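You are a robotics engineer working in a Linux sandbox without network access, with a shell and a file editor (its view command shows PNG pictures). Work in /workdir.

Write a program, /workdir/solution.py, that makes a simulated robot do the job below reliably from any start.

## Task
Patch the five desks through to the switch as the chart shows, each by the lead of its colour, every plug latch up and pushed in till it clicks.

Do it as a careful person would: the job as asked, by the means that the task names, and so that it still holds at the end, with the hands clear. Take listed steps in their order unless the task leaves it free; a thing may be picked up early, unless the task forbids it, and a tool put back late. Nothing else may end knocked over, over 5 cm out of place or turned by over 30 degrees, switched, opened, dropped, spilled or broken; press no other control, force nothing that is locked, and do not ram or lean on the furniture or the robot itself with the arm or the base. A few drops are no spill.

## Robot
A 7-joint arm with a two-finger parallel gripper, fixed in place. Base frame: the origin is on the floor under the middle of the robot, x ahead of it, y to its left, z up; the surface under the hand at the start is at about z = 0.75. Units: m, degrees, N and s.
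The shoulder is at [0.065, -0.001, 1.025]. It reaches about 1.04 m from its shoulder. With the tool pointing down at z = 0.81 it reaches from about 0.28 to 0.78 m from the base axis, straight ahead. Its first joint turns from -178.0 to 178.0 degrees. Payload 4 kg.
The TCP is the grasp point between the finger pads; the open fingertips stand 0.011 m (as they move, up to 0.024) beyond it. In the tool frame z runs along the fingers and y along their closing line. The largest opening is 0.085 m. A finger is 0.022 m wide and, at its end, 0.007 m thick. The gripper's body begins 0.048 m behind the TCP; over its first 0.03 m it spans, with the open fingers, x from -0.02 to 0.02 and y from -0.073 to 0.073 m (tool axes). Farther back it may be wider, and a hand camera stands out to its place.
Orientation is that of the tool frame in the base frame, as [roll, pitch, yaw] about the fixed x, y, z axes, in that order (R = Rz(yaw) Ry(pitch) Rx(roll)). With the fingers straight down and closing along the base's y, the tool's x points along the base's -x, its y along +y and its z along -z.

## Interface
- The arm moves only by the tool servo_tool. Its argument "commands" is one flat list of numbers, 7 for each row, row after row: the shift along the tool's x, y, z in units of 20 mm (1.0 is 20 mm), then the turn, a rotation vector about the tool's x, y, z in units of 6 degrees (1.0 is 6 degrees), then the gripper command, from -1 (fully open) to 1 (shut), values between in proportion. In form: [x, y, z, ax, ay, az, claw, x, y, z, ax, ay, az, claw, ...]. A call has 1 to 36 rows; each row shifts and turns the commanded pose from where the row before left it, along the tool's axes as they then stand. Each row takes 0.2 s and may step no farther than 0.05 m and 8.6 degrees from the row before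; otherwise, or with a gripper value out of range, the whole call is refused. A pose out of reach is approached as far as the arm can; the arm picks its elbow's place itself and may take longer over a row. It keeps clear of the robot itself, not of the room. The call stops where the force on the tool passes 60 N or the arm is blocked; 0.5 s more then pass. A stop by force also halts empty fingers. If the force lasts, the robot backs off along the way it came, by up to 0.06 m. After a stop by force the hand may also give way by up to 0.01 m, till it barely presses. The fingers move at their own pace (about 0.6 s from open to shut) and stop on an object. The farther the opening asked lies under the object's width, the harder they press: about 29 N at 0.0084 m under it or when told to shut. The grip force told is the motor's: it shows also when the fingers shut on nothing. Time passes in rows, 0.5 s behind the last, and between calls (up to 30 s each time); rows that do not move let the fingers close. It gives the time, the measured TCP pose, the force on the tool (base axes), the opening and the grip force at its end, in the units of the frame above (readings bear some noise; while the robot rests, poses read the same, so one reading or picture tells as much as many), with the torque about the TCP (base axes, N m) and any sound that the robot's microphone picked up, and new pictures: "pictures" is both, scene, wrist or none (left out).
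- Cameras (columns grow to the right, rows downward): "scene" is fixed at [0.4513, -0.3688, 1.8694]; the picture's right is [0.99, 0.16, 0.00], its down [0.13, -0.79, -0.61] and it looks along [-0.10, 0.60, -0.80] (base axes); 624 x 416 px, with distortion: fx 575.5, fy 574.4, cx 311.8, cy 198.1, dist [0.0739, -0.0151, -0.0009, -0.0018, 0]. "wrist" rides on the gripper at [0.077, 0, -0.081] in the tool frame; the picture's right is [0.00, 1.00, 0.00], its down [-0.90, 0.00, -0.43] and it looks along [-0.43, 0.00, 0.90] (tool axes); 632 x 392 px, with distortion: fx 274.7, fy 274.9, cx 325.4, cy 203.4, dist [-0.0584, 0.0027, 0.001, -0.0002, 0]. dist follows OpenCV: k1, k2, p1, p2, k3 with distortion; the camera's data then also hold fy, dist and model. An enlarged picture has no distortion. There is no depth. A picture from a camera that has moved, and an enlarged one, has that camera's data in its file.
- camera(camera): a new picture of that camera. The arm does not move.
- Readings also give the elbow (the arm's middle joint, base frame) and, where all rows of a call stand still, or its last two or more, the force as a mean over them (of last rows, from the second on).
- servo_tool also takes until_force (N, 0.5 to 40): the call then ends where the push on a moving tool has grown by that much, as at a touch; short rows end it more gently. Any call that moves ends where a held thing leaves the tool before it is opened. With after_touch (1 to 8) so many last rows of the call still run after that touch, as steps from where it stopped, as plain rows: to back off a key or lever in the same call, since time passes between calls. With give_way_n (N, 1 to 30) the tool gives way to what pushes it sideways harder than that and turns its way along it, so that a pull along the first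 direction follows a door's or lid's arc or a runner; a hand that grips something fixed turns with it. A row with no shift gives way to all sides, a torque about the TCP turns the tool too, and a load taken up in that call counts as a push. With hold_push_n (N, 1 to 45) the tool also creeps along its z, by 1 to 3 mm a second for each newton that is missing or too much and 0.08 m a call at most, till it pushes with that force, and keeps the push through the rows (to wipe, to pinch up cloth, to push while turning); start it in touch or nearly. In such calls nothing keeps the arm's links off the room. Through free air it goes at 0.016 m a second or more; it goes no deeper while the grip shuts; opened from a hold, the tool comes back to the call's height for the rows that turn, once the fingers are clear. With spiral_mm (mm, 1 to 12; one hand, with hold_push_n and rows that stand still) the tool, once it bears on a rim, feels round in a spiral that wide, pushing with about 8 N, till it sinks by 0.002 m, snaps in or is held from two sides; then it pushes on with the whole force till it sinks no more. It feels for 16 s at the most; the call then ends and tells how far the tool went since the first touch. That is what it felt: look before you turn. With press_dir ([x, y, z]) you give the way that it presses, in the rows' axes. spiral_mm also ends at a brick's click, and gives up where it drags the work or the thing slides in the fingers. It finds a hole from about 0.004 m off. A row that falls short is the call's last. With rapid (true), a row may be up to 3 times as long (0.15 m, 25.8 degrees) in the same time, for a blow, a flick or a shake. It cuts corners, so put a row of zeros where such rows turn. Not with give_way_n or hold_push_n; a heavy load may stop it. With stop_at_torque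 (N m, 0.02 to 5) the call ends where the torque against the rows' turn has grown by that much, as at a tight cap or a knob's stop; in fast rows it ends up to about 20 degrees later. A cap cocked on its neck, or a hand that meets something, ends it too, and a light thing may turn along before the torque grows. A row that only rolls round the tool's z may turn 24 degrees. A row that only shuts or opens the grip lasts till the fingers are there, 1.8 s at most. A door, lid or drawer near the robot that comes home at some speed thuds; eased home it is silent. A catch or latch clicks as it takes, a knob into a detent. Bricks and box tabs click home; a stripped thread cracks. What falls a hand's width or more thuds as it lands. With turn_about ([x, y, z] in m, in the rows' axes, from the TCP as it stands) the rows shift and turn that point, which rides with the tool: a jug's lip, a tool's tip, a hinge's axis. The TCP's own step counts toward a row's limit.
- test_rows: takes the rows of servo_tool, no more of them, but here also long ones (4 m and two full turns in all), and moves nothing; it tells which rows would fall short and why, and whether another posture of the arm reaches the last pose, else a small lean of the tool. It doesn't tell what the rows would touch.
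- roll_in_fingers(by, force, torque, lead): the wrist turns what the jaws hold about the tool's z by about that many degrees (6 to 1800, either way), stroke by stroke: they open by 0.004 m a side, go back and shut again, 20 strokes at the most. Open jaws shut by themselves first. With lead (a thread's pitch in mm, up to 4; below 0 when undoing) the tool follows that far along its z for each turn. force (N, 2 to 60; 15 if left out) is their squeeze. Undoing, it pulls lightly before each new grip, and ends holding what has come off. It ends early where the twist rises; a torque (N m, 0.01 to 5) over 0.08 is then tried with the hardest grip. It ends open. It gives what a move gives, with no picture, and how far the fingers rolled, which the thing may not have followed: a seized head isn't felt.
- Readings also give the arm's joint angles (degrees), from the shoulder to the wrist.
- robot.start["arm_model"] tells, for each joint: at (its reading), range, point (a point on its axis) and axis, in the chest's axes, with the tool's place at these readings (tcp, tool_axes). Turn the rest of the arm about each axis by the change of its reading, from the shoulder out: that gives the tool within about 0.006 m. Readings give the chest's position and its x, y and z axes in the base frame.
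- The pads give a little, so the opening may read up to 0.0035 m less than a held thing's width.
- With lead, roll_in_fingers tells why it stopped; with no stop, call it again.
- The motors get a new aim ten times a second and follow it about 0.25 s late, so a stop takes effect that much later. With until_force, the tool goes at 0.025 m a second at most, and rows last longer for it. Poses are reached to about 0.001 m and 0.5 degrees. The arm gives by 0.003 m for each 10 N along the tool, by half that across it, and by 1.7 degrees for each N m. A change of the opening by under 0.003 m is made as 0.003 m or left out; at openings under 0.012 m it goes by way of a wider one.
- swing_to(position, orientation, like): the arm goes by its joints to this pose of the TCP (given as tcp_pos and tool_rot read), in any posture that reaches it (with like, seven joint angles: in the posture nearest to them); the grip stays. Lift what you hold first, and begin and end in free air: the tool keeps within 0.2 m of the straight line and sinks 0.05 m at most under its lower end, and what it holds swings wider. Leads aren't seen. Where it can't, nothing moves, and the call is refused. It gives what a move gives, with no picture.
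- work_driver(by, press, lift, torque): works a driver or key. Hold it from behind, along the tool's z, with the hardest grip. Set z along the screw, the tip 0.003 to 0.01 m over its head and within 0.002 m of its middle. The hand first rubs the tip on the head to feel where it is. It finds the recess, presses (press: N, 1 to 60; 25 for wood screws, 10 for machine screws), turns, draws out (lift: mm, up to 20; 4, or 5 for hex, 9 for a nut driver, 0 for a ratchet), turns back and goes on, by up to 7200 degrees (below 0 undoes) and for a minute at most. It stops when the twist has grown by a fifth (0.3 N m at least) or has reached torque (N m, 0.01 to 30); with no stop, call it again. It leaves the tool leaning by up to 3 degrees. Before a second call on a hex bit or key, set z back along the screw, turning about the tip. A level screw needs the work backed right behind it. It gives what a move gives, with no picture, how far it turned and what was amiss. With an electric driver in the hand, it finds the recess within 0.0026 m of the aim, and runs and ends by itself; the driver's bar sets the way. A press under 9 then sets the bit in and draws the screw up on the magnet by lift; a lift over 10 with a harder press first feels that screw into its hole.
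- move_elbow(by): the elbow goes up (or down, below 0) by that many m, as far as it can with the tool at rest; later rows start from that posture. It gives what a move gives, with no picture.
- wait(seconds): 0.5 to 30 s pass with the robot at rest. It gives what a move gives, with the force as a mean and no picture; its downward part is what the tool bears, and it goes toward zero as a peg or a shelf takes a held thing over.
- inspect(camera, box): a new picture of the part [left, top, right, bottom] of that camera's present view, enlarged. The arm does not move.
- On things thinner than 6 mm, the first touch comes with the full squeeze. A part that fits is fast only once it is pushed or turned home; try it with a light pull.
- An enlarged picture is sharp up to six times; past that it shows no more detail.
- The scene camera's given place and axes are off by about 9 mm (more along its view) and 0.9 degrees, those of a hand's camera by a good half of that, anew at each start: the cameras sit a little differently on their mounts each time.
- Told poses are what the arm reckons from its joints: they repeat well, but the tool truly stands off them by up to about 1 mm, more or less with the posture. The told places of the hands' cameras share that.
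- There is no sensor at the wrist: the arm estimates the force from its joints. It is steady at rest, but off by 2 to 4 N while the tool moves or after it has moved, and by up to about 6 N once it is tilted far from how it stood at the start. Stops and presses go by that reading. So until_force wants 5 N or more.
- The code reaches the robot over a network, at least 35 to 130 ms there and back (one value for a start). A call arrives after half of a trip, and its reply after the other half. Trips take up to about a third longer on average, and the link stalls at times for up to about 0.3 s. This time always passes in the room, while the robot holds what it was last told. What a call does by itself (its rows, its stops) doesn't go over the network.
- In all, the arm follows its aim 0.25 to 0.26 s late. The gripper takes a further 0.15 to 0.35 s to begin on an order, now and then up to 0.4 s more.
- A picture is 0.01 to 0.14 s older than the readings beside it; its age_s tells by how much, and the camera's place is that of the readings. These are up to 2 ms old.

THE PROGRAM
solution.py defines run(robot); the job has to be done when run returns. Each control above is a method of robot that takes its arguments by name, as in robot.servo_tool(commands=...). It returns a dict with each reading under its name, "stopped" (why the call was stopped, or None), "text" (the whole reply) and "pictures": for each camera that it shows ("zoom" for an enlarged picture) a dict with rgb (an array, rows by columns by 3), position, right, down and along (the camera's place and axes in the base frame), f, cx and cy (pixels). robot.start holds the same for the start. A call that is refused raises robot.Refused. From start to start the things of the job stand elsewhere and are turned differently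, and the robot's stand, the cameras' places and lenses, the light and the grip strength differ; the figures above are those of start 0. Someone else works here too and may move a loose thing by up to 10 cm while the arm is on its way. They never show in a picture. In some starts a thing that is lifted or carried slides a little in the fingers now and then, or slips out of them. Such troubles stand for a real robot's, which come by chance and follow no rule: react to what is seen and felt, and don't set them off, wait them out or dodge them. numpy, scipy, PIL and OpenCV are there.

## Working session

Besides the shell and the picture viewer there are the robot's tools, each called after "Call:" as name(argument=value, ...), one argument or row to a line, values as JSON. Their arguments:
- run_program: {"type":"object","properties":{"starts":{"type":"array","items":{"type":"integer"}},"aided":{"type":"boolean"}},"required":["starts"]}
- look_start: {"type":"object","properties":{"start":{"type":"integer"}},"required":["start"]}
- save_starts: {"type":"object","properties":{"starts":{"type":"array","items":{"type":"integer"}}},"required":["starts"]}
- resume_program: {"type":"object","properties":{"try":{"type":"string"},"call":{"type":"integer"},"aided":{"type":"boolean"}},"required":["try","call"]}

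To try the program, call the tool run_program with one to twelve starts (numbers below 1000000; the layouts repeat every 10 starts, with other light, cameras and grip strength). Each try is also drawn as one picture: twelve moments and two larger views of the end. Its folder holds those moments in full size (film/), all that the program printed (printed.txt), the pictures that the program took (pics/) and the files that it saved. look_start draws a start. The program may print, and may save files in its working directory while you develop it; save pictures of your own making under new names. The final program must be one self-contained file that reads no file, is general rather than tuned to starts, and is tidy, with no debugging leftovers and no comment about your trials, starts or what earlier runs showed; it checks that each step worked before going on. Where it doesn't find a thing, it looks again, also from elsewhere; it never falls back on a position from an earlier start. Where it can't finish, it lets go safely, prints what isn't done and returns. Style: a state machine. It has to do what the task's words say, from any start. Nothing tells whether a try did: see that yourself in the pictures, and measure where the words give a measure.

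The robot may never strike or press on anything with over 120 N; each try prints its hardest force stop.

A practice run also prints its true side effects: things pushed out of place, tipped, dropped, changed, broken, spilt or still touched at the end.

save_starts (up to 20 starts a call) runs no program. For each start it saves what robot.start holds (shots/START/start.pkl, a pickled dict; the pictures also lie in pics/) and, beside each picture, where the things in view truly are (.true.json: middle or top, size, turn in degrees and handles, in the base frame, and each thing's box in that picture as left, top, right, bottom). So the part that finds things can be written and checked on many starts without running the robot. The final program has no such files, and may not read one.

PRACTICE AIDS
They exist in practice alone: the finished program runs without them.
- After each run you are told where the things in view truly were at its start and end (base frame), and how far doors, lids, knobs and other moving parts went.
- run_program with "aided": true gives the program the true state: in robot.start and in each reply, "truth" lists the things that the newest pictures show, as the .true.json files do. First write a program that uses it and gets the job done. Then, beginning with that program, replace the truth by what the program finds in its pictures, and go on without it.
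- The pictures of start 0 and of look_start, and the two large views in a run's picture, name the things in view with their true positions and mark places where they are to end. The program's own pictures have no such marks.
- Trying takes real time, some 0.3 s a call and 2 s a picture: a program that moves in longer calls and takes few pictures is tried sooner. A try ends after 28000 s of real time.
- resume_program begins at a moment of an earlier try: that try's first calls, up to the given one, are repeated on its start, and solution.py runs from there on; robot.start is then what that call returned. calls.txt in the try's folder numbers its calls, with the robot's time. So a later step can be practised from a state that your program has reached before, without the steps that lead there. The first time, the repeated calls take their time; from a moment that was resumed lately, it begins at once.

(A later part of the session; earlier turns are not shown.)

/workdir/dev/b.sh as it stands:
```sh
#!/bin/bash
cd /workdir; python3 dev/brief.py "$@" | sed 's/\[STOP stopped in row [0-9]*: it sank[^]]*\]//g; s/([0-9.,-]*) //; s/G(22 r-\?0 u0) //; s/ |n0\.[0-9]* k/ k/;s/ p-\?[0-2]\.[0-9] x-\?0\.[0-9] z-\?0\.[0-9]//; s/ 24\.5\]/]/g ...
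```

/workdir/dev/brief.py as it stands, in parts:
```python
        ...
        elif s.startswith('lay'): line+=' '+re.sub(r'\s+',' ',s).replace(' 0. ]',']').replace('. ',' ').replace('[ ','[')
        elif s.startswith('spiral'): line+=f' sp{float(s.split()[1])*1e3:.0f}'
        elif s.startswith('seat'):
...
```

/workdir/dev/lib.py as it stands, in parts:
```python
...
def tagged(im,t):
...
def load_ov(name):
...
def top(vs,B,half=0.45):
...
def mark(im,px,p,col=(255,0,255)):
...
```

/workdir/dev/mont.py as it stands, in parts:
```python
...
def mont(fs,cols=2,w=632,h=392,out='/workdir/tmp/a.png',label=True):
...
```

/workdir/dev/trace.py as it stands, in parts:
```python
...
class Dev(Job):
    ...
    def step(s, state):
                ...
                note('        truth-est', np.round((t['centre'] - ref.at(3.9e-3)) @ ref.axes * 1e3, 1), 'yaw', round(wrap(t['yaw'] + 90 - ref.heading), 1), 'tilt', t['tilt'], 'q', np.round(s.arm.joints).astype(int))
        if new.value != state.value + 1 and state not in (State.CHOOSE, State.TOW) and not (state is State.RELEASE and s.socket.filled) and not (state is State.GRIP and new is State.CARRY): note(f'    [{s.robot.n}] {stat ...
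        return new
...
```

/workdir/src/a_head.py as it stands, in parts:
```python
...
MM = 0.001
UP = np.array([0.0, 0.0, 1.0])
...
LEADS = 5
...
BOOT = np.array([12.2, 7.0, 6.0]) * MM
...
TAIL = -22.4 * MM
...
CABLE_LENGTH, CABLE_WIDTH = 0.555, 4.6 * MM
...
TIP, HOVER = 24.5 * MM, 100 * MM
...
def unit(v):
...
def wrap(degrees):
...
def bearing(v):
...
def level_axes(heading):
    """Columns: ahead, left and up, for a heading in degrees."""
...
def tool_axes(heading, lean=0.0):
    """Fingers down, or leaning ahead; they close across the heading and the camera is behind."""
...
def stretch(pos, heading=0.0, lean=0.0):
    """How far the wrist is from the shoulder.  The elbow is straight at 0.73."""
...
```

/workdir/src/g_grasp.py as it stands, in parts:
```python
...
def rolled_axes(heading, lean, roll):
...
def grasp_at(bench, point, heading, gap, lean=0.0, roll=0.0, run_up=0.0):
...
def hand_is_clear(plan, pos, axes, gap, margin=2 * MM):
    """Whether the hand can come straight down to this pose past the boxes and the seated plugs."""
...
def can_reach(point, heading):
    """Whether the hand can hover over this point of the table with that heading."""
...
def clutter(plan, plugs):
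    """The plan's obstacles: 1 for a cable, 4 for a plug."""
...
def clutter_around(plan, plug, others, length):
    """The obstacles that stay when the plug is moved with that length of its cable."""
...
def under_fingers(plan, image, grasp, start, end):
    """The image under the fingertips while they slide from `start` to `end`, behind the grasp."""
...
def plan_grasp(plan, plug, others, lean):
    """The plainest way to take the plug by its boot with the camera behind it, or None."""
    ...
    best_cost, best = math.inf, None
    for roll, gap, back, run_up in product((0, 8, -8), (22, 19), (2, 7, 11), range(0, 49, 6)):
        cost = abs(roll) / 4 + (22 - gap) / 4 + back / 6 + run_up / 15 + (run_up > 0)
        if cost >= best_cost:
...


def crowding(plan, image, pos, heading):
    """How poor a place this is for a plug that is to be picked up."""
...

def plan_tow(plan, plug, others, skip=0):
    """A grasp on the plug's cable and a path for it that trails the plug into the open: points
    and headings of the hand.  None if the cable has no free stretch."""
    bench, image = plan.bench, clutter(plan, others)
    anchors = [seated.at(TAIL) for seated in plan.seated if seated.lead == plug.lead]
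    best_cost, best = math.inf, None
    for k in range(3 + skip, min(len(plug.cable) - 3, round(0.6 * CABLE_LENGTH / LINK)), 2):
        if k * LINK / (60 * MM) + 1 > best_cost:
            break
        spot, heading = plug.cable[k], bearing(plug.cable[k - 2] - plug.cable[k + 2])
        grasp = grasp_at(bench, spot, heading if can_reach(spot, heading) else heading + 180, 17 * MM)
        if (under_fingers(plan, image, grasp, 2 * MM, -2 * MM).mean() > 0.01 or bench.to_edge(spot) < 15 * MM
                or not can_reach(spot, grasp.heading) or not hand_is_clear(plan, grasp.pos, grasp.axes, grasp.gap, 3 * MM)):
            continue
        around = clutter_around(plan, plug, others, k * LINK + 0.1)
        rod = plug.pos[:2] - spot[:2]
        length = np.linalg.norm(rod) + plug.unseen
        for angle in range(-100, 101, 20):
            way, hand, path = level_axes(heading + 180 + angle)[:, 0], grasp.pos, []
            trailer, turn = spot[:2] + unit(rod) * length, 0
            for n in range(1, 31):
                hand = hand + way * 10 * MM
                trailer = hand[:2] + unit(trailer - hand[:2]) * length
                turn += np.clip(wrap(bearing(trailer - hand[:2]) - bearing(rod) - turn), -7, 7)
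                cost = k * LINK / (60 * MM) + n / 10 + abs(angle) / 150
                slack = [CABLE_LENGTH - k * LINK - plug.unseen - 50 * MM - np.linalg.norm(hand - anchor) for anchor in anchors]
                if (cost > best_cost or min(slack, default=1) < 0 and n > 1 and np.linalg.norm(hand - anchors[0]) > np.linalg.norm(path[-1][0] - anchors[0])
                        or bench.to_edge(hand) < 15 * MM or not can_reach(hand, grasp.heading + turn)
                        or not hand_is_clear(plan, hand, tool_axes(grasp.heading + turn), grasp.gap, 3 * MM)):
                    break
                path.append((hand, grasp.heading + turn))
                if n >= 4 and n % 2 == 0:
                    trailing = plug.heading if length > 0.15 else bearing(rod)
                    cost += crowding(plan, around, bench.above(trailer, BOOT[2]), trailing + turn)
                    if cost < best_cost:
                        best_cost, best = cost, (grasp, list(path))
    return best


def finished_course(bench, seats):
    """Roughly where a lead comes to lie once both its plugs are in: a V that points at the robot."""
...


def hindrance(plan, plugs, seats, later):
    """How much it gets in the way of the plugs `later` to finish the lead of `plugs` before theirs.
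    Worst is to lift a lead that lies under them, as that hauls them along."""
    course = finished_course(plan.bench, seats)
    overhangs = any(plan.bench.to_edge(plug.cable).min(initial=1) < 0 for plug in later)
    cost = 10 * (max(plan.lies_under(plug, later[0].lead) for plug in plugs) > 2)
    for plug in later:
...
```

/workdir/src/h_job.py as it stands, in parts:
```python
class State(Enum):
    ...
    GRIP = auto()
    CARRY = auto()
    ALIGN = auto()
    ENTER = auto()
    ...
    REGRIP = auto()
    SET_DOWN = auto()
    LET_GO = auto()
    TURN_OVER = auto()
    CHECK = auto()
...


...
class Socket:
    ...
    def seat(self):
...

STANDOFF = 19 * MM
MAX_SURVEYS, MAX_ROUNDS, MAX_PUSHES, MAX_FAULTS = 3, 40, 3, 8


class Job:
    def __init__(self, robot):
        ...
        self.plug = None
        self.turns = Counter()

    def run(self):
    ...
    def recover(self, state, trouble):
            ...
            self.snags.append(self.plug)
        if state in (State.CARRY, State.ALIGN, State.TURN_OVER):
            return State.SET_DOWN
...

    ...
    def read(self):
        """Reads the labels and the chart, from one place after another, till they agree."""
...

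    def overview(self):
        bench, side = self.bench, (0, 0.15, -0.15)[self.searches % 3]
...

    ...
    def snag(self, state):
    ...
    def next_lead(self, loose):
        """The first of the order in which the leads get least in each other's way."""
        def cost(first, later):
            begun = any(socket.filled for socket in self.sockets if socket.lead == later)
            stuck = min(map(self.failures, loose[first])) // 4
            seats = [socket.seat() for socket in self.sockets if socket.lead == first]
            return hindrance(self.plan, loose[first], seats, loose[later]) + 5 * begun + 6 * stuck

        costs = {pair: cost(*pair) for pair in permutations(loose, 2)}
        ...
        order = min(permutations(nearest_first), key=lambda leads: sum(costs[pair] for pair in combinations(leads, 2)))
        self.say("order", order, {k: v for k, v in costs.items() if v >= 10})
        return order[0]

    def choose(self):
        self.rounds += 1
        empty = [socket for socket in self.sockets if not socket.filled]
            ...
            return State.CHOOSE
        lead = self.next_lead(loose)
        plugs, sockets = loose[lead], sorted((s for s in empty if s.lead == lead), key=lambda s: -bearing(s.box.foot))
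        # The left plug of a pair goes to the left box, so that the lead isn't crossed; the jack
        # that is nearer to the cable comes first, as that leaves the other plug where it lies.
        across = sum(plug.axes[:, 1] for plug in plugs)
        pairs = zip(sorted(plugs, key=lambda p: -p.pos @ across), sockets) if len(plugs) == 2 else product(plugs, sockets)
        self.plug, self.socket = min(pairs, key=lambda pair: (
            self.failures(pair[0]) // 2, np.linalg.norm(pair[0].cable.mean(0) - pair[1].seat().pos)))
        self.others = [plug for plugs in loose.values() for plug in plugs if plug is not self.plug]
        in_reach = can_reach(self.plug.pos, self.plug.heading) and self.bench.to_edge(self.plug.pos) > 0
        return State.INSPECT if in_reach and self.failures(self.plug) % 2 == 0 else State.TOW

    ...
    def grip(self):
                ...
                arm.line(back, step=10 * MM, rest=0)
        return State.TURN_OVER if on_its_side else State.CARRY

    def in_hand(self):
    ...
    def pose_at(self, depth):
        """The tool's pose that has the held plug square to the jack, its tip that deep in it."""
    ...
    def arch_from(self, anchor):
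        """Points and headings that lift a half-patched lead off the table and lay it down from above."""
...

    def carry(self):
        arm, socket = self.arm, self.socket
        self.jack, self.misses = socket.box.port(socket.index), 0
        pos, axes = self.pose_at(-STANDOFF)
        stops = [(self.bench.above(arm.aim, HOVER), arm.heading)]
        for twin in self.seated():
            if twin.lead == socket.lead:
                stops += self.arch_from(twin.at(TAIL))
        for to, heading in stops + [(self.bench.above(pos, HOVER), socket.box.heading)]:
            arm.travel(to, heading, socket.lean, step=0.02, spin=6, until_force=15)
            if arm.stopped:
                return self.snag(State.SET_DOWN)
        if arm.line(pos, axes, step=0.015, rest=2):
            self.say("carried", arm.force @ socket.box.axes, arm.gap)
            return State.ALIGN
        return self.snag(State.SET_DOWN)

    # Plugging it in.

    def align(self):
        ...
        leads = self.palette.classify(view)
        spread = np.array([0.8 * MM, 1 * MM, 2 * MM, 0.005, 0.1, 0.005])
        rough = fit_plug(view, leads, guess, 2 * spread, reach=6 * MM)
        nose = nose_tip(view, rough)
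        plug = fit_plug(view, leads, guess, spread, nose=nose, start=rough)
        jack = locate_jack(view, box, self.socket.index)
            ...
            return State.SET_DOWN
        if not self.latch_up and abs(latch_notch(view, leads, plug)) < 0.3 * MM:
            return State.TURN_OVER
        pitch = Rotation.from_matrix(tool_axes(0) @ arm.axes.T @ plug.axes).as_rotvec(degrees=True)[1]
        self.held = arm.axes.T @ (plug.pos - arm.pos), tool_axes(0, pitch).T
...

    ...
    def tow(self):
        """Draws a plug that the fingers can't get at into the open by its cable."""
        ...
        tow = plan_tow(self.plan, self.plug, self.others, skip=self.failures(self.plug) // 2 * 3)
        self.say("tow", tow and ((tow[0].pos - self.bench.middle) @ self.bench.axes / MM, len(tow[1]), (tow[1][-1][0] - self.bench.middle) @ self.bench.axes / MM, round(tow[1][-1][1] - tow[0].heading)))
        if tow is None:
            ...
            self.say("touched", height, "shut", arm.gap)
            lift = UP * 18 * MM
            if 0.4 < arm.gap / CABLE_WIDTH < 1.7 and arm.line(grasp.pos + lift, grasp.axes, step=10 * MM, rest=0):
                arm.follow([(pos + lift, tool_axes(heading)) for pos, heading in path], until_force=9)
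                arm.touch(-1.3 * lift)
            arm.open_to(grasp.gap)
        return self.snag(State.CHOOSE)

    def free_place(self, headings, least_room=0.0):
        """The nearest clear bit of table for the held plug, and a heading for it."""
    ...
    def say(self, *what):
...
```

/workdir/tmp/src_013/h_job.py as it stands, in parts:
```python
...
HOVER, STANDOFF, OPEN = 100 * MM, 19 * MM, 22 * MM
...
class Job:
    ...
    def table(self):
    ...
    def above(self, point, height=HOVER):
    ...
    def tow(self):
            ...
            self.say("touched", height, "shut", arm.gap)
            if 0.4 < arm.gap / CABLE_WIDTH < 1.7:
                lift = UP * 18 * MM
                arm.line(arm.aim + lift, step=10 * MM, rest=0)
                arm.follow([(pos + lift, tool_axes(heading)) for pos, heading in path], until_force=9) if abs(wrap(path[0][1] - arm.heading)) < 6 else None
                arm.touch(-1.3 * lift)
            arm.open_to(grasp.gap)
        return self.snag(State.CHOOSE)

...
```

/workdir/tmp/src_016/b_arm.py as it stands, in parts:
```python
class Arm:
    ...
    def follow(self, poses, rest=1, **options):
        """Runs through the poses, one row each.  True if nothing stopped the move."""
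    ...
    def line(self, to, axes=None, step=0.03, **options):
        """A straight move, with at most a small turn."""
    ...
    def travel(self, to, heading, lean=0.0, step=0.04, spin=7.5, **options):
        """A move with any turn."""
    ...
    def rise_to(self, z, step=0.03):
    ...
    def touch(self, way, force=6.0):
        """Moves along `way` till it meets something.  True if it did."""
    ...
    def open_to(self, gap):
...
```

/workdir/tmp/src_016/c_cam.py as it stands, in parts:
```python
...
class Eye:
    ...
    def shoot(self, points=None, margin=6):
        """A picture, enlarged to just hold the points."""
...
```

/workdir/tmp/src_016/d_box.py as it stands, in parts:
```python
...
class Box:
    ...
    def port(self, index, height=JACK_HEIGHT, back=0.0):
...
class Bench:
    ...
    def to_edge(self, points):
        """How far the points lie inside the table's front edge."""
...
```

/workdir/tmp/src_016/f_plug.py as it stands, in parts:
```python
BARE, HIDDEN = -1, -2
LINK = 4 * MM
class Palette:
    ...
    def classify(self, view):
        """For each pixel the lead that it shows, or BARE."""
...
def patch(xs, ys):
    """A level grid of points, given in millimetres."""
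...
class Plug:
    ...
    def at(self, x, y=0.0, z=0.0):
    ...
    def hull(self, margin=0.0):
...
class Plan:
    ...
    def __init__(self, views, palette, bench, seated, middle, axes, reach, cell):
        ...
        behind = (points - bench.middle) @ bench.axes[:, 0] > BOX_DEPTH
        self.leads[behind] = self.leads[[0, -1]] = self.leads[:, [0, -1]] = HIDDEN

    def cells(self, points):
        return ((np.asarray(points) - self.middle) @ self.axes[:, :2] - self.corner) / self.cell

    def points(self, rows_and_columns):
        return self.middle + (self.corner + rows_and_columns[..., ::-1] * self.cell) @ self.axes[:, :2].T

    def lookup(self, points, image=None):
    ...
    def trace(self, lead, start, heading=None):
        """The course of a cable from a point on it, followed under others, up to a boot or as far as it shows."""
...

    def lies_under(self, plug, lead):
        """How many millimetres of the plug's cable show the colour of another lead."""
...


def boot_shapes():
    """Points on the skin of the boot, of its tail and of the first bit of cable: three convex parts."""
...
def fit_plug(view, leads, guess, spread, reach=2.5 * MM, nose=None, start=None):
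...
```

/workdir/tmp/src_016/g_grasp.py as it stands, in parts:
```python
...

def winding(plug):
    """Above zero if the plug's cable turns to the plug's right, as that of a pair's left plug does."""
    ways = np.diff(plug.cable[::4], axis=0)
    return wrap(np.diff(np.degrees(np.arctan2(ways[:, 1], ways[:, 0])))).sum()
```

```bash
cd /workdir; python3 - <<'E'
p='src/g_grasp.py'; s=open(p).read()
def rep(a,b):
    global s
    assert s.count(a)==1,(s.count(a),a); s=s.replace(a,b)
rep("""product((0, 8, -8), (22, 19), (2, 7, 11), range(0, 49, 6)):
        cost = abs(roll) / 4 + (22 - gap) / 4 + back / 6 + run_up / 15 + (run_up > 0)""",
"""product((0, 8, -8, 13, -13), (22, 19), (2, 7, 11, -4), range(0, 49, 6)):
        cost = roll ** 2 / 32 + (22 - gap) / 4 + max(back, -3 * back) / 6 + run_up / 15 + (run_up > 0)""")
i,j=s.index("def plan_tow("),s.index("def finished_course(")
s=s[:i]+'''def plan_tow(plan, plug, others, skip=0):
    """A grasp on the plug's cable, and points and headings for the hand that bring the plug into
    the open.  None if the cable has no free stretch."""
    bench, image = plan.bench, clutter(plan, others)
    best_cost, best = math.inf, None
    for k in range(3 + skip, min(len(plug.cable) - 3, round(0.6 * CABLE_LENGTH / LINK)), 2):
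        length = k * LINK
        if length / (60 * MM) + 1 > best_cost:
            break
        spot, heading = plug.cable[k], bearing(plug.cable[k - 2] - plug.cable[k + 2])
        grasp = grasp_at(bench, spot, heading if can_reach(spot, heading) else heading + 180, 17 * MM)
        if (under_fingers(plan, image, grasp, 2 * MM, -2 * MM).mean() > 0.01 or bench.to_edge(spot) < 15 * MM
                or not can_reach(spot, grasp.heading) or not hand_is_clear(plan, grasp.pos, grasp.axes, grasp.gap, 3 * MM)):
            continue
        liftable = plug.score and length < 90 * MM and not plan.on_top(plug, length + 30 * MM)
        around = clutter_around(plan, plug, others, length + (0.03 if liftable else 0.1))
        cost, path = (plan_swing if liftable else plan_pull)(plan, plug, around, grasp, length, best_cost - length / (60 * MM))
        if path:
            best_cost, best = cost + length / (60 * MM), (grasp, path)
    return best


def may_tow(plan, plug, grasp, length, hand, turn):
    """Whether the hand may go there with the cable, held that far from the plug."""
    def strain(point):
        ahead, left, _ = (point - bench.middle) @ bench.axes
        taut = [np.linalg.norm(point - seated.at(TAIL)) + length + plug.unseen + 50 * MM - CABLE_LENGTH
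                for seated in plan.seated if seated.lead == plug.lead]
        return np.array([55 * MM - bench.to_edge(point), abs(left) - 0.56, *taut])

    bench = plan.bench
    return ((strain(hand) <= np.maximum(strain(grasp.pos), 0)).all() and can_reach(hand, grasp.heading + turn)
            and hand_is_clear(plan, hand, tool_axes(grasp.heading + turn), grasp.gap, 3 * MM))


def plan_pull(plan, plug, around, grasp, length, best_cost):
    """The cheapest straight pull that trails the plug into the open, and its cost."""
    rod, best = (plug.pos - grasp.pos)[:2], None
    reach, k = np.linalg.norm(rod) + plug.unseen, round(length / LINK)
    for angle in range(-100, 101, 20):
        way, path = level_axes(bearing(plug.cable[k + 2] - plug.cable[k - 2]) + angle)[:, 0], []
        trailer, turn = grasp.pos[:2] + unit(rod) * reach, 0
        for n in range(1, 31):
            hand, cost = grasp.pos + way * n * 10 * MM, n / 10 + abs(angle) / 150
            trailer = hand[:2] + unit(trailer - hand[:2]) * reach
            turn += np.clip(wrap(bearing(trailer - hand[:2]) - bearing(rod) - turn), -7, 7)
            if cost > best_cost or not may_tow(plan, plug, grasp, length, hand, turn):
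                break
            path.append((hand + UP * 18 * MM, grasp.heading + turn))
            if n >= 4 and n % 2 == 0:
                trailing = plug.heading if reach > 0.15 else bearing(rod)
                cost += crowding(plan, around, plan.bench.above(trailer, BOOT[2]), trailing + turn)
                if cost < best_cost:
                    best_cost, best = cost, [(grasp.pos + UP * 18 * MM, grasp.heading), path[-1]]
    return best_cost, best


def plan_swing(plan, plug, around, grasp, length, best_cost):
    """The cheapest way to lift the plug by a short bit of its cable and lay it in the open, and its cost."""
    rod, best = (plug.pos - grasp.pos) * [1, 1, 0], None
    for shift, turn in product(patch(range(-144, 145, 18), range(-144, 145, 18)), (0, 25, -25, 50, -50)):
        cost = np.linalg.norm(shift) / (70 * MM) + abs(turn) / 50
        hand, swung = grasp.pos + shift, level_axes(turn) @ rod
        if cost > best_cost or np.linalg.norm(shift + swung - rod) < 30 * MM:
            continue
        cost += crowding(plan, around, plan.bench.above(hand + swung, BOOT[2]), plug.heading + turn)
        if cost < best_cost and may_tow(plan, plug, grasp, length, hand, turn):
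            lift, heading = UP * (length + 45 * MM), grasp.heading + turn
            best_cost, best = cost, [(grasp.pos + lift, grasp.heading), (hand + lift + unit(swung) * length / 2, heading),
                                     (hand + UP * 18 * MM, heading)]
    return best_cost, best


'''+s[j:]
rep("    cost = 10 * (max(plan.lies_under(plug, later[0].lead) for plug in plugs) > 2)","    cost = 10 * any(later[0].lead in plan.on_top(plug) for plug in plugs)")
open(p,'w').write(s)

p='src/f_plug.py'; s=open(p).read()
i,j=s.index("    def lies_under("),s.index("def boot_shapes(")
s=s[:i]+'''    def on_top(self, plug, length=CABLE_LENGTH):
        """The leads whose colour shows on the plug, or on that length of its cable."""
        cable = plug.cable[:round(length / LINK) + 1]
        points = cable[:-1, None] + np.diff(cable, axis=0)[:, None] * np.arange(0, 1, MM / LINK)[:, None]
        leads = self.lookup(np.vstack([points.reshape(-1, 3), plug.pos + patch(range(-22, 31), [0]) @ plug.axes.T]))
        return {lead for lead in range(LEADS) if lead != plug.lead and (leads == lead).sum() > 2}


'''+s[j:]
open(p,'w').write(s)

p='src/h_job.py'; s=open(p).read()
rep("        self.turns = Counter()\n","        self.tries, self.turnings = Counter(), {}\n")
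rep('''    def overview(self):''','''    def anchor(self, lead):
        """The lead's plug that is in its jack already, or None."""
        return next((plug for plug in self.seated() if plug.lead == lead), None)

    def overview(self):''')
rep('''            begun = any(socket.filled for socket in self.sockets if socket.lead == later)
            stuck = min(map(self.failures, loose[first])) // 4
            seats = [socket.seat() for socket in self.sockets if socket.lead == first]
            return hindrance(self.plan, loose[first], seats, loose[later]) + 5 * begun + 6 * stuck
''','''            seats = [socket.seat() for socket in self.sockets if socket.lead == first]
            return hindrance(self.plan, loose[first], seats, loose[later]) + 5 * bool(self.anchor(later)) + 6 * (self.tries[first] // 6)
''')
rep('''        self.say("order", order, {k: v for k, v in costs.items() if v >= 10})
        return order[0]
''','''        self.say("order", order, {k: v for k, v in costs.items() if v >= 10})
        # A lead that is woven into this one gets one end plugged in before it can be hauled away.
        woven = self.plan.on_top(loose[order[0]][0]) if self.anchor(order[0]) else ()
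        return next((lead for lead in order if lead in woven and not self.anchor(lead) and self.tries[lead] < 4), order[0])
''')
rep('''        lead = self.next_lead(loose)
''','''        lead = self.next_lead(loose)
        self.tries[lead] += 1
''')
rep('''        across = sum(plug.axes[:, 1] for plug in plugs)
        pairs = zip(sorted(plugs, key=lambda p: -p.pos @ across), sockets) if len(plugs) == 2 else product(plugs, sockets)
''','''        pairs = zip(sorted(plugs, key=winding, reverse=True), sockets) if len(plugs) == 2 else product(plugs, sockets)
''')
rep('''        in_reach = can_reach(''','''        self.pinned = bool(self.plan.on_top(self.plug) & set(loose) or self.plan.on_top(self.plug, 0.1))
        in_reach = can_reach(''')
rep('''        return State.TURN_OVER if on_its_side else State.CARRY
''','''        self.lying = "on its side" if on_its_side else None
        return State.LIFT

    def lead_through(self, stops):
        """Carries the plug through points and headings.  False if its cable holds it back."""
        for to, heading in stops:
            self.arm.travel(to, heading, self.socket.lean, step=0.02, spin=6, until_force=12)
            if self.arm.stopped:
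                return False
        return True

    def lift(self):
        """Lifts the plug, and looks for its latch if that didn't show on the table."""
        if not self.lead_through([(self.bench.above(self.arm.aim, HOVER), self.arm.heading)]) or self.arm.gap < BOOT[2]:
            return self.snag(State.SET_DOWN)
        if not self.latch_up and not self.lying:
            view = self.eye.shoot(self.in_hand().hull(10 * MM))
            leads = self.palette.classify(view)
            plug = fit_plug(view, leads, self.in_hand(), 2 * IN_FINGERS, reach=6 * MM)
            self.say("lifted", plug, latch_notch(view, leads, plug))
            if latch_notch(view, leads, plug) < 0.3 * MM:
                self.lying = "upside down"
        # A half-patched lead has no twist where it lies as it will in the end: its plug is turned there.
        return State.TURN_OVER if self.lying and not self.anchor(self.plug.lead) else State.CARRY
''')
rep("    CARRY = auto()\n","    LIFT = auto()\n    CARRY = auto()\n")
rep("STANDOFF = 19 * MM\n","STANDOFF = 19 * MM\nIN_FINGERS = np.array([0.8 * MM, 1 * MM, 2 * MM, 0.005, 0.1, 0.005])  # How far off a held plug may sit.\n")
rep("if state in (State.CARRY,","if state in (State.LIFT, State.CARRY,")
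i,j=s.index("    def carry(self):"),s.index("    # Plugging it in.")
s=s[:i]+'''    def carry(self):
        arm, socket, bench = self.arm, self.socket, self.bench
        self.jack, self.misses = socket.box.port(socket.index), 0
        pos, axes = self.pose_at(-STANDOFF)
        anchor = self.anchor(socket.lead)
        self.say("pinned", self.pinned and bool(anchor))
        if anchor and not self.pinned and not self.lead_through(self.arch_from(anchor.at(TAIL))):
            # The cable runs under another after all: go on low.
            arm.line(bench.above(arm.aim, max(HOVER, arm.aim[2] - bench.table - 0.15)))
        if not self.lead_through([(bench.above(pos, HOVER), socket.box.heading)]):
            return self.snag(State.SET_DOWN)
        if self.lying:
            return State.TURN_OVER
        if arm.line(pos, axes, step=0.015, rest=2):
            self.say("carried", arm.force @ socket.box.axes, arm.gap)
            return State.ALIGN
        return self.snag(State.SET_DOWN)

'''+s[j:]
rep('''        spread = np.array([0.8 * MM, 1 * MM, 2 * MM, 0.005, 0.1, 0.005])
        rough = fit_plug(view, leads, guess, 2 * spread, reach=6 * MM)''','''        rough = fit_plug(view, leads, guess, 2 * IN_FINGERS, reach=6 * MM)''')
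rep("guess, spread, nose=nose","guess, IN_FINGERS, nose=nose")
rep('''        if not self.latch_up and abs(latch_notch(view, leads, plug)) < 0.3 * MM:
            return State.TURN_OVER
''','')
rep('''            lift = UP * 18 * MM
            if 0.4 < arm.gap / CABLE_WIDTH < 1.7 and arm.line(grasp.pos + lift, grasp.axes, step=10 * MM, rest=0):
                arm.follow([(pos + lift, tool_axes(heading)) for pos, heading in path], until_force=9)
                arm.touch(-1.3 * lift)
''','''            if 0.4 < arm.gap / CABLE_WIDTH < 1.7:
                for to, heading in path:
                    if not arm.travel(to, heading, step=10 * MM, spin=6, until_force=9):
                        break
                if hand_is_clear(self.plan, self.bench.above(arm.aim, TIP), arm.aim_axes, grasp.gap):
                    arm.touch(self.bench.above(arm.aim, TIP - 5 * MM) - arm.aim)
''')
rep('''self.bench.axes / MM, len(tow[1]), (tow[1][-1][0]''','''self.bench.axes / MM, ("PULL", "SWING")[len(tow[1]) - 2], (tow[1][-1][0]''')
open(p,'w').write(s)
s=open('src/g_grasp.py').read()+'''

def winding(plug):
    """Above zero if the plug's cable turns to the plug's right, as that of a pair's left plug does."""
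    ways = np.diff(plug.cable[::4], axis=0)
    return wrap(np.diff(np.degrees(np.arctan2(ways[:, 1], ways[:, 0])))).sum()
'''
open('src/g_grasp.py','w').write(s)
E
grep -n "def free_place" -A50 src/h_job.py | head -60
```

```text
513:    def free_place(self, headings, least_room=0.0):
514-        """The nearest clear bit of table for the held plug, and a heading for it."""
515-        bench = self.bench
516-        image = np.where(self.plan.leads == self.plug.lead, 0, clutter(self.plan, self.others))
517-        here = bench.above(self.arm.aim, BOOT[2])
518-        places = here + patch(range(-196, 57, 14), range(-126, 127, 14)) @ bench.axes.T
519-        twins = [twin.pos for twin in self.plan.seated if twin.lead == self.plug.lead]
520-        return min(product(places, headings), key=lambda p: (
521-            crowding(self.plan, image, *p) + np.linalg.norm(p[0] - here) / 0.12 + 20 * (bench.room(p[0]) < least_room)
522-            + 20 * any(np.linalg.norm(p[0] - twin) > 0.8 * CABLE_LENGTH for twin in twins)))
523-
524-    def lay_down(self, pos, heading, roll=0.0):
525-        arm, height = self.arm, HOVER - 10 * MM
526-        arm.rise_to(self.bench.table + height)
527-        arm.travel(self.bench.above(pos, height), heading, arm.lean, step=0.02, spin=6, until_force=15)
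528-        axes = rolled_axes(arm.heading, arm.lean, roll)
529-        arm.line(arm.aim + (arm.aim_axes - axes) @ self.held[0], axes)
530-        arm.touch(-UP * (arm.aim[2] - self.bench.table))
531-
532-    def set_down(self):
533-        """Lays the held plug on a free bit of table."""
534-        if self.arm.gap > 3 * MM:
535-            self.lay_down(*self.free_place(self.arm.heading + np.array([0, -30, 30])))
536-        return State.LET_GO
537-
538-    def let_go(self):
539-        if self.faults <= MAX_FAULTS + 1:
540-            self.arm.open_to(OPEN)
541-        if self.faults > MAX_FAULTS:
542-            return State.RETIRE
543-        return State.CHOOSE if self.sockets else State.SURVEY
544-
545-    def turn_over(self):
546-        """Lays the held plug down on an edge, so that it tips onto its next side."""
547-        arm, lead = self.arm, self.plug.lead
548-        roll = 60 * (-1) ** (self.turns[lead] // 3)
549-        self.turns[lead] += 1
550-        self.lay_down(*self.free_place(self.bench.heading + np.array([0, -20, 20]), 0.13), roll)
551-        arm.open_to(OPEN + 6 * MM)
552-        arm.line(arm.aim - arm.aim_axes[:, 2] * 30 * MM, step=6 * MM)
553-        arm.rise_to(self.bench.table + HOVER)
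554-        arm.line(arm.aim, rolled_axes(arm.heading, 0, 0))
555-        return State.CHOOSE
556-
557-    # Finishing.
558-
559-    def check(self):
560-        """A last look at every plug, as later work may have loosened one."""
561-        self.arm.rise_to(self.bench.table + HOVER)
562-        for socket in sorted(self.sockets, key=lambda s: bearing(s.seat().pos)):
563-            if socket.filled and self.judge(socket) and self.rounds <= MAX_ROUNDS:
```

```bash
cd /workdir; python3 - <<'E'
p='src/h_job.py'; s=open(p).read()
def rep(a,b,n=1):
    global s
    assert s.count(a)==n,(s.count(a),a); s=s.replace(a,b)
i,j=s.index("    def free_place("),s.index("    # Finishing.")
s=s[:i]+'''    def free_place(self, near, headings, fronts):
        """The clear bit of table for the held plug that is nearest to a point, and a heading for it.
        `fronts` are the millimetres that it may lie in front of the boxes."""
        bench, anchor = self.bench, self.anchor(self.plug.lead)
        image = np.where(self.plan.leads == self.plug.lead, 0, clutter(self.plan, self.others))
        places = (bench.spot(0, (near - bench.middle) @ bench.axes[:, 1], BOOT[2])
                  + patch(-np.array(fronts), range(-126, 127, 14)) @ bench.axes.T)
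        return min(product(places, headings), key=lambda p: (
            crowding(self.plan, image, *p) + np.linalg.norm((p[0] - near)[:2]) / 0.08
            + 20 * bool(anchor and np.linalg.norm(p[0] - anchor.pos) > 0.8 * CABLE_LENGTH)))

    def lay_down(self, pos, heading, roll=0.0):
        arm, height = self.arm, HOVER - 10 * MM
        arm.rise_to(self.bench.table + height)
        arm.travel(self.bench.above(pos, height), heading, arm.lean, step=0.02, spin=6, until_force=12)
        if arm.stopped:
            roll = 0
        axes = rolled_axes(arm.heading, arm.lean, roll)
        arm.line(arm.aim + (arm.aim_axes - axes) @ self.held[0], axes, until_force=15)
        arm.touch(-UP * (arm.aim[2] - self.bench.table))

    def set_down(self):
        """Lays the held plug on a free bit of table."""
        if self.arm.gap > 3 * MM:
            self.lay_down(*self.free_place(self.arm.aim, self.arm.heading + np.array([0, -30, 30]), range(90, 190, 14)))
        return State.LET_GO

    def put_back(self):
        """Takes a plug whose cable is caught back to where it lay."""
        if self.arm.gap > 3 * MM:
            self.lay_down(self.grasp.pos, self.grasp.heading)
        return self.snag(State.LET_GO)

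    def let_go(self):
        if self.faults <= MAX_FAULTS + 1:
            self.arm.open_to(OPEN)
        if self.faults > MAX_FAULTS:
            return State.RETIRE
        return State.CHOOSE if self.sockets else State.SURVEY

    def turn_over(self):
        """Lays the held plug down on an edge, so that it tips onto its next side.  If it sprang
        back last time, that is the other edge."""
        arm, lead = self.arm, self.plug.lead
        lying, roll, repeats = self.turnings.get(lead, (None, 60, 0))
        if lying == self.lying:
            roll, repeats = -roll, repeats + 1
        self.turnings[lead] = self.lying, roll, repeats
        self.lay_down(*self.free_place(arm.aim, self.bench.heading + np.array([0, -20, 20]), (130, 145, 160)), roll)
        arm.open_to(OPEN + 6 * MM)
        arm.line(arm.aim - arm.aim_axes[:, 2] * 30 * MM, step=6 * MM)
        arm.rise_to(self.bench.table + HOVER)
        arm.line(arm.aim, rolled_axes(arm.heading, 0, 0))
        return self.snag(State.CHOOSE) if repeats > 1 else State.CHOOSE

'''+s[j:]
rep("    SET_DOWN = auto()\n","    SET_DOWN = auto()\n    PUT_BACK = auto()\n")
rep('''or self.arm.gap < BOOT[2]:
            return self.snag(State.SET_DOWN)''','''or self.arm.gap < BOOT[2]:
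            return State.PUT_BACK''')
rep('''socket.box.heading)]):
            return self.snag(State.SET_DOWN)''','''socket.box.heading)]):
            return State.PUT_BACK''')
open(p,'w').write(s)
s=open('dev/trace.py').read()
s=s.replace("and not (state is State.GRIP and new is State.CARRY)","")
open('dev/trace.py','w').write(s)
s=open('dev/brief.py').read()
s=s.replace("        elif s.startswith('spiral')","        elif s.startswith('pinned'): line+=' LOW' if 'True' in s else ''\n        elif s.startswith('lifted'): line+=f' lk{float(s.split()[-1])*1e3:.1f}'\n        elif s.startswith('spiral')")
open('dev/brief.py','w').write(s)
E
cat > dev/t7.py <<'E'
exec(open('/workdir/dev/lib.py').read())
import os
ims=[]
for r in sys.argv[1:]:
    name=r if os.path.exists(f'/workdir/tmp/ov/{r}.pkl') else sorted(os.path.basename(f)[:-4] for f in glob.glob(f'/workdir/tmp/ov/{r}_*.pkl'))[0]
    pl,socks,T,vs=load_ov(name);t0=time.process_time()
    j=Job.__new__(Job);j.plan=pl;j.bench=pl.bench;j.sockets=socks;j.snags=[];j.tries=Counter();j.rounds=0;j.searches=0;out=[];j.say=lambda *w:out.append(w)
    j.overview=lambda:pl;st=j.choose();t1=time.process_time()
    g=plan_grasp(pl,j.plug,j.others,0)
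    tow=plan_tow(pl,j.plug,j.others);t2=time.process_time()
    print(name,out,st.name,'pinned',j.pinned,g and (g.gap,g.run_up),f'{t1-t0:.1f} {t2-t1:.1f}')
    im,px=top(vs,pl.bench.boxes);mark(im,px,j.plug);cv2.circle(im,tuple(px(j.socket.seat().pos).astype(int)),8,(255,0,255),2)
    if tow: cv2.polylines(im,[px([p for p,h in tow[1]]).astype(np.int32)],False,(255,0,255) if len(tow[1])==3 else (0,0,0),2)
    ims.append(tagged(im,name[9:]))
mont(ims,3,600,267)
E
python3 dev/t7.py 015_start41 015_start41_178 015_start42 015_start42_083 015_start42_128 015_start45_073 015_start46_046 015_start46_308 015_start47_082 015_start48 015_start48_160 015_start43_142
```

```text
015_start41_024 [('order', (0, 4, 1, 2, 3), {(1, 0): np.int64(12), (2, 3): np.int64(11), (2, 4): np.int64(11), (3, 2): np.int64(12)})] INSPECT pinned False (0.022, 0.0) 1.3 0.2
015_start41_178 [('order', (2, 3, 1), {(3, 2): np.int64(15)})] INSPECT pinned False (0.022, 0.0) 0.7 0.7
015_start42_026 [('order', (4, 0, 1, 2, 3), {(0, 1): np.int64(10), (1, 0): np.int64(10), (2, 3): np.int64(11), (2, 4): np.int64(10), (3, 0): np.int64(16), (3, 2): np.int64(14), (3, 4): np.int64(10)})] INSPECT pinned False (0.022, 0.0) 1.3 0.2
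015_start42_083 [('order', (0, 2, 3, 1), {(0, 1): np.int64(10), (1, 0): np.int64(10), (1, 2): np.int64(10), (2, 3): np.int64(11), (3, 0): np.int64(16), (3, 2): np.int64(14)})] INSPECT pinned True None 1.1 0.6
015_start42_128 [('order', (2, 0, 3, 1), {(0, 1): np.int64(10), (1, 0): np.int64(10), (1, 2): np.int64(15), (2, 3): np.int64(11), (3, 0): np.int64(10), (3, 2): np.int64(16)})] INSPECT pinned True (0.019, 0.048) 1.0 0.7
015_start45_073 [('order', (2, 3, 0, 1, 4), {(4, 0): np.int64(10), (4, 3): np.int64(10)})] INSPECT pinned False None 1.3 0.2
015_start46_046 [('order', (3, 0, 1, 2, 4), {(4, 3): np.int64(10)})] INSPECT pinned False (0.022, 0.0) 1.4 0.8
015_start46_308 [('order', (4, 2), {(2, 4): np.int64(15)})] INSPECT pinned False (0.022, 0.0) 0.5 1.0
015_start47_082 [('order', (2, 0, 1, 4, 3), {(1, 0): np.int64(10), (1, 2): np.int64(15), (3, 2): np.int64(15), (3, 4): np.int64(10)})] INSPECT pinned False None 1.3 0.5
015_start48_024 [('order', (1, 4, 0, 3, 2), {(2, 0): np.int64(15), (2, 3): np.int64(11), (2, 4): np.int64(10), (3, 2): np.int64(10), (3, 4): np.int64(10)})] INSPECT pinned False (0.022, 0.0) 1.3 0.3
015_start48_160 [('order', (2, 0, 3), {(2, 3): np.int64(11), (3, 0): np.int64(10), (3, 2): np.int64(12)})] INSPECT pinned True (0.019, 0.0) 0.8 0.6
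015_start43_142 [('order', (2, 1, 3), {})] INSPECT pinned False None 0.9 0.3
```

View /workdir/tmp/a.png

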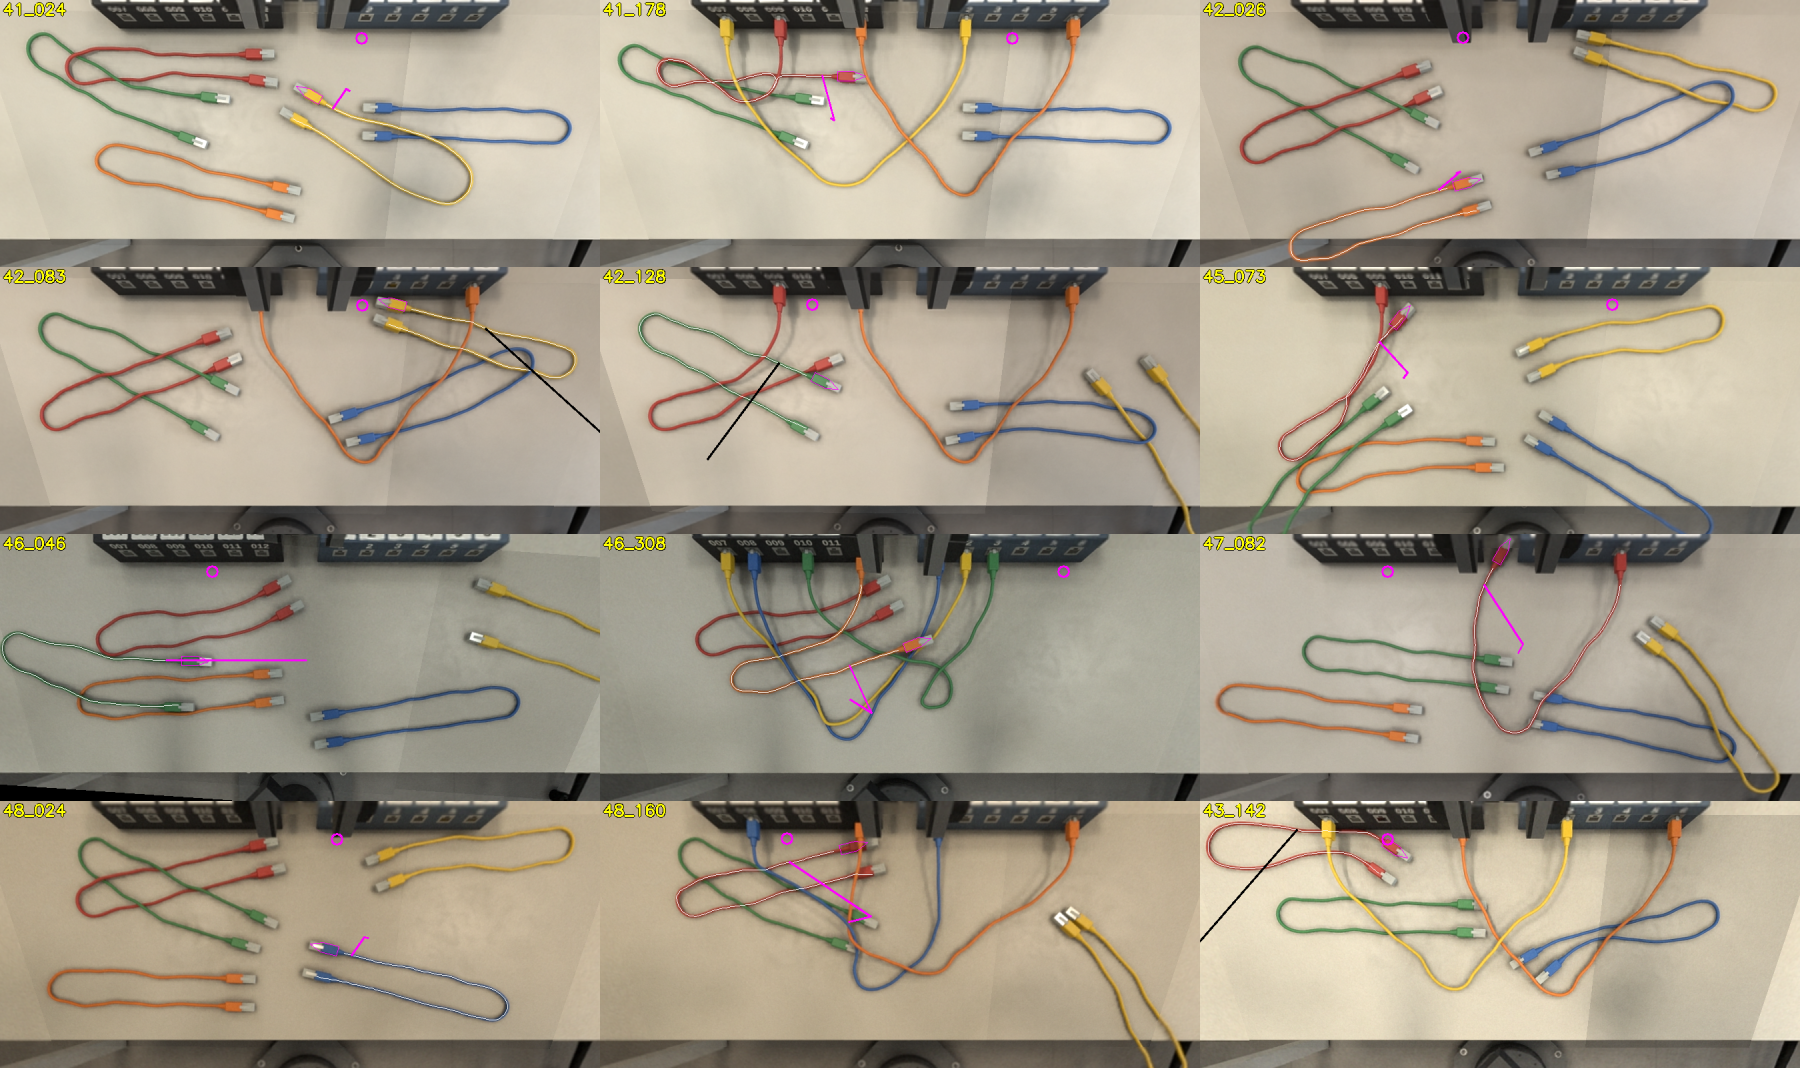

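```bash
cd /workdir; python3 - <<'E'
def rep(a,b,n=1):
    global s
    assert s.count(a)==n,(s.count(a),a); s=s.replace(a,b)
p='src/f_plug.py'; s=open(p).read()
rep('''self.leads[:, [0, -1]] = HIDDEN
''','''self.leads[:, [0, -1]] = HIDDEN
        # Where two colours meet, they blend into specks of a third.
        self.solid = np.where(self.leads >= 0, BARE, self.leads)
        for lead in range(LEADS):
            parts, _ = ndimage.label(self.leads == lead)
            self.solid[(parts > 0) & (np.bincount(parts.ravel())[parts] * cell ** 2 > 50 * MM ** 2)] = lead
''')
i,j=s.index("    def on_top("),s.index("def boot_shapes(")
s=s[:i]+'''    def on_top(self, plug, length=CABLE_LENGTH):
        """The leads whose colour shows on the plug or on that length of its cable, and HIDDEN if part of it can't be seen."""
        cable = plug.cable[:round(length / LINK) + 1]
        points = cable[:-1, None] + np.diff(cable, axis=0)[:, None] * np.arange(0, 1, MM / LINK)[:, None]
        leads = self.lookup(np.vstack([points.reshape(-1, 3), plug.pos + patch(range(-22, 31), [0]) @ plug.axes.T]), self.solid)
        return {lead for lead in (HIDDEN, *range(LEADS)) if lead != plug.lead and (leads == lead).sum() > 2}

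    def touching(self, lead):
        near = cv2.dilate(np.uint8(self.solid == lead), np.ones((round(9 * MM / self.cell),) * 2))
        return set(np.unique(self.solid[near > 0]).tolist())


'''+s[j:]
open(p,'w').write(s)
p='src/g_grasp.py'; s=open(p).read()
rep('''    """How much it gets in the way of the plugs `later` to finish the lead of `plugs` before theirs.
    Worst is to lift a lead that lies under them, as that hauls them along."""
''','''    """How much it gets in the way of the plugs `later` that another lead is in its seats."""
''')
rep("def hindrance(plan, plugs, seats, later):","def hindrance(plan, seats, later):")
rep("    cost = 10 * any(later[0].lead in plan.on_top(plug) for plug in plugs)\n","    cost = 0\n")
open(p,'w').write(s)
p='src/h_job.py'; s=open(p).read()
rep('''        """The first of the order in which the leads get least in each other's way."""
''','''        """The first of the order in which the leads get least in each other's way.  Worst is to
        lift a lead that lies under another, as that hauls it along."""
''')
rep('''            return hindrance(self.plan, loose[first], seats, loose[later]) + 5 * bool(self.anchor(later)) + 6 * (self.tries[first] // 6)
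''','''            return (hindrance(self.plan, seats, loose[later]) + 10 * (later in self.over[first])
                    + 5 * bool(self.anchor(later)) + 6 * (self.tries[first] // 6))
''')
rep("woven = self.plan.on_top(loose[order[0]][0]) if","woven = self.over[order[0]] if")
rep('''        lead = self.next_lead(loose)
''','''        for lead, plugs in loose.items():
            # A crossing that was seen once counts for as long as the two leads touch.
            self.over[lead] = self.over[lead].union(*map(self.plan.on_top, plugs)) & self.plan.touching(lead) & set(loose)
        lead = self.next_lead(loose)
''')
rep("bool(self.plan.on_top(self.plug) & set(loose) or self.plan.on_top(self.plug, 0.1))","bool(self.over[lead] or self.plan.on_top(self.plug, 0.1))")
rep("        self.tries, self.turnings = Counter(), {}\n","        self.tries, self.turnings = Counter(), {}\n        self.over = [set() for _ in range(LEADS)]\n")
rep('''{k: v for k, v in costs.items() if v >= 10})''','''self.over)''')
open(p,'w').write(s)
s=open('dev/t7.py').read().replace("j.rounds=0;","j.over=[set() for _ in range(5)];j.rounds=0;");open('dev/t7.py','w').write(s)
E
python3 dev/t7.py 015_start4{0,1,2,3,4,5,6,7,8,9} 015_start41_178 015_start48_160 | sed 's/set()/-/g'
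```

```text
015_start40_028 [('order', (2, 4, 3, 0, 1), [-, -, -, -, -])] INSPECT pinned False (0.019, 0.0) 1.4 0.4
015_start41_024 [('order', (2, 0, 4, 3, 1), [-, {0}, {3}, {2}, -])] INSPECT pinned True (0.022, 0.0) 1.3 0.0
015_start42_026 [('order', (4, 0, 1, 2, 3), [{1}, {0}, {3}, {2}, -])] INSPECT pinned False (0.022, 0.0) 1.3 0.2
015_start43_028 [('order', (4, 0, 2, 1, 3), [-, -, -, -, -])] INSPECT pinned False (0.022, 0.0) 1.4 0.3
015_start44_028 [('order', (0, 1, 4, 2, 3), [-, -, -, -, -])] INSPECT pinned False (0.022, 0.0) 1.5 3.4
015_start45_028 [('order', (2, 3, 0, 1, 4), [-, -, -, -, {3}])] INSPECT pinned False None 1.5 0.2
015_start46_028 [('order', (0, 3, 1, 2, 4), [-, -, -, -, {3}])] INSPECT pinned False None 1.4 1.0
015_start47_028 [('order', (0, 2, 3, 1, 4), [-, -, -, -, -])] INSPECT pinned False None 1.4 0.8
015_start48_024 [('order', (0, 1, 3, 2, 4), [-, -, {3}, {2}, -])] INSPECT pinned False (0.022, 0.0) 1.3 0.6
015_start49_028 [('order', (2, 4, 0, 1, 3), [-, -, -, -, -])] INSPECT pinned False None 1.3 0.2
015_start41_178 [('order', (2, 3, 1), [-, -, -, {2}, -])] INSPECT pinned False (0.022, 0.0) 0.7 0.6
015_start48_160 [('order', (2, 3, 0), [-, -, {3}, {2}, -])] INSPECT pinned True (0.019, 0.0) 0.8 0.2
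```

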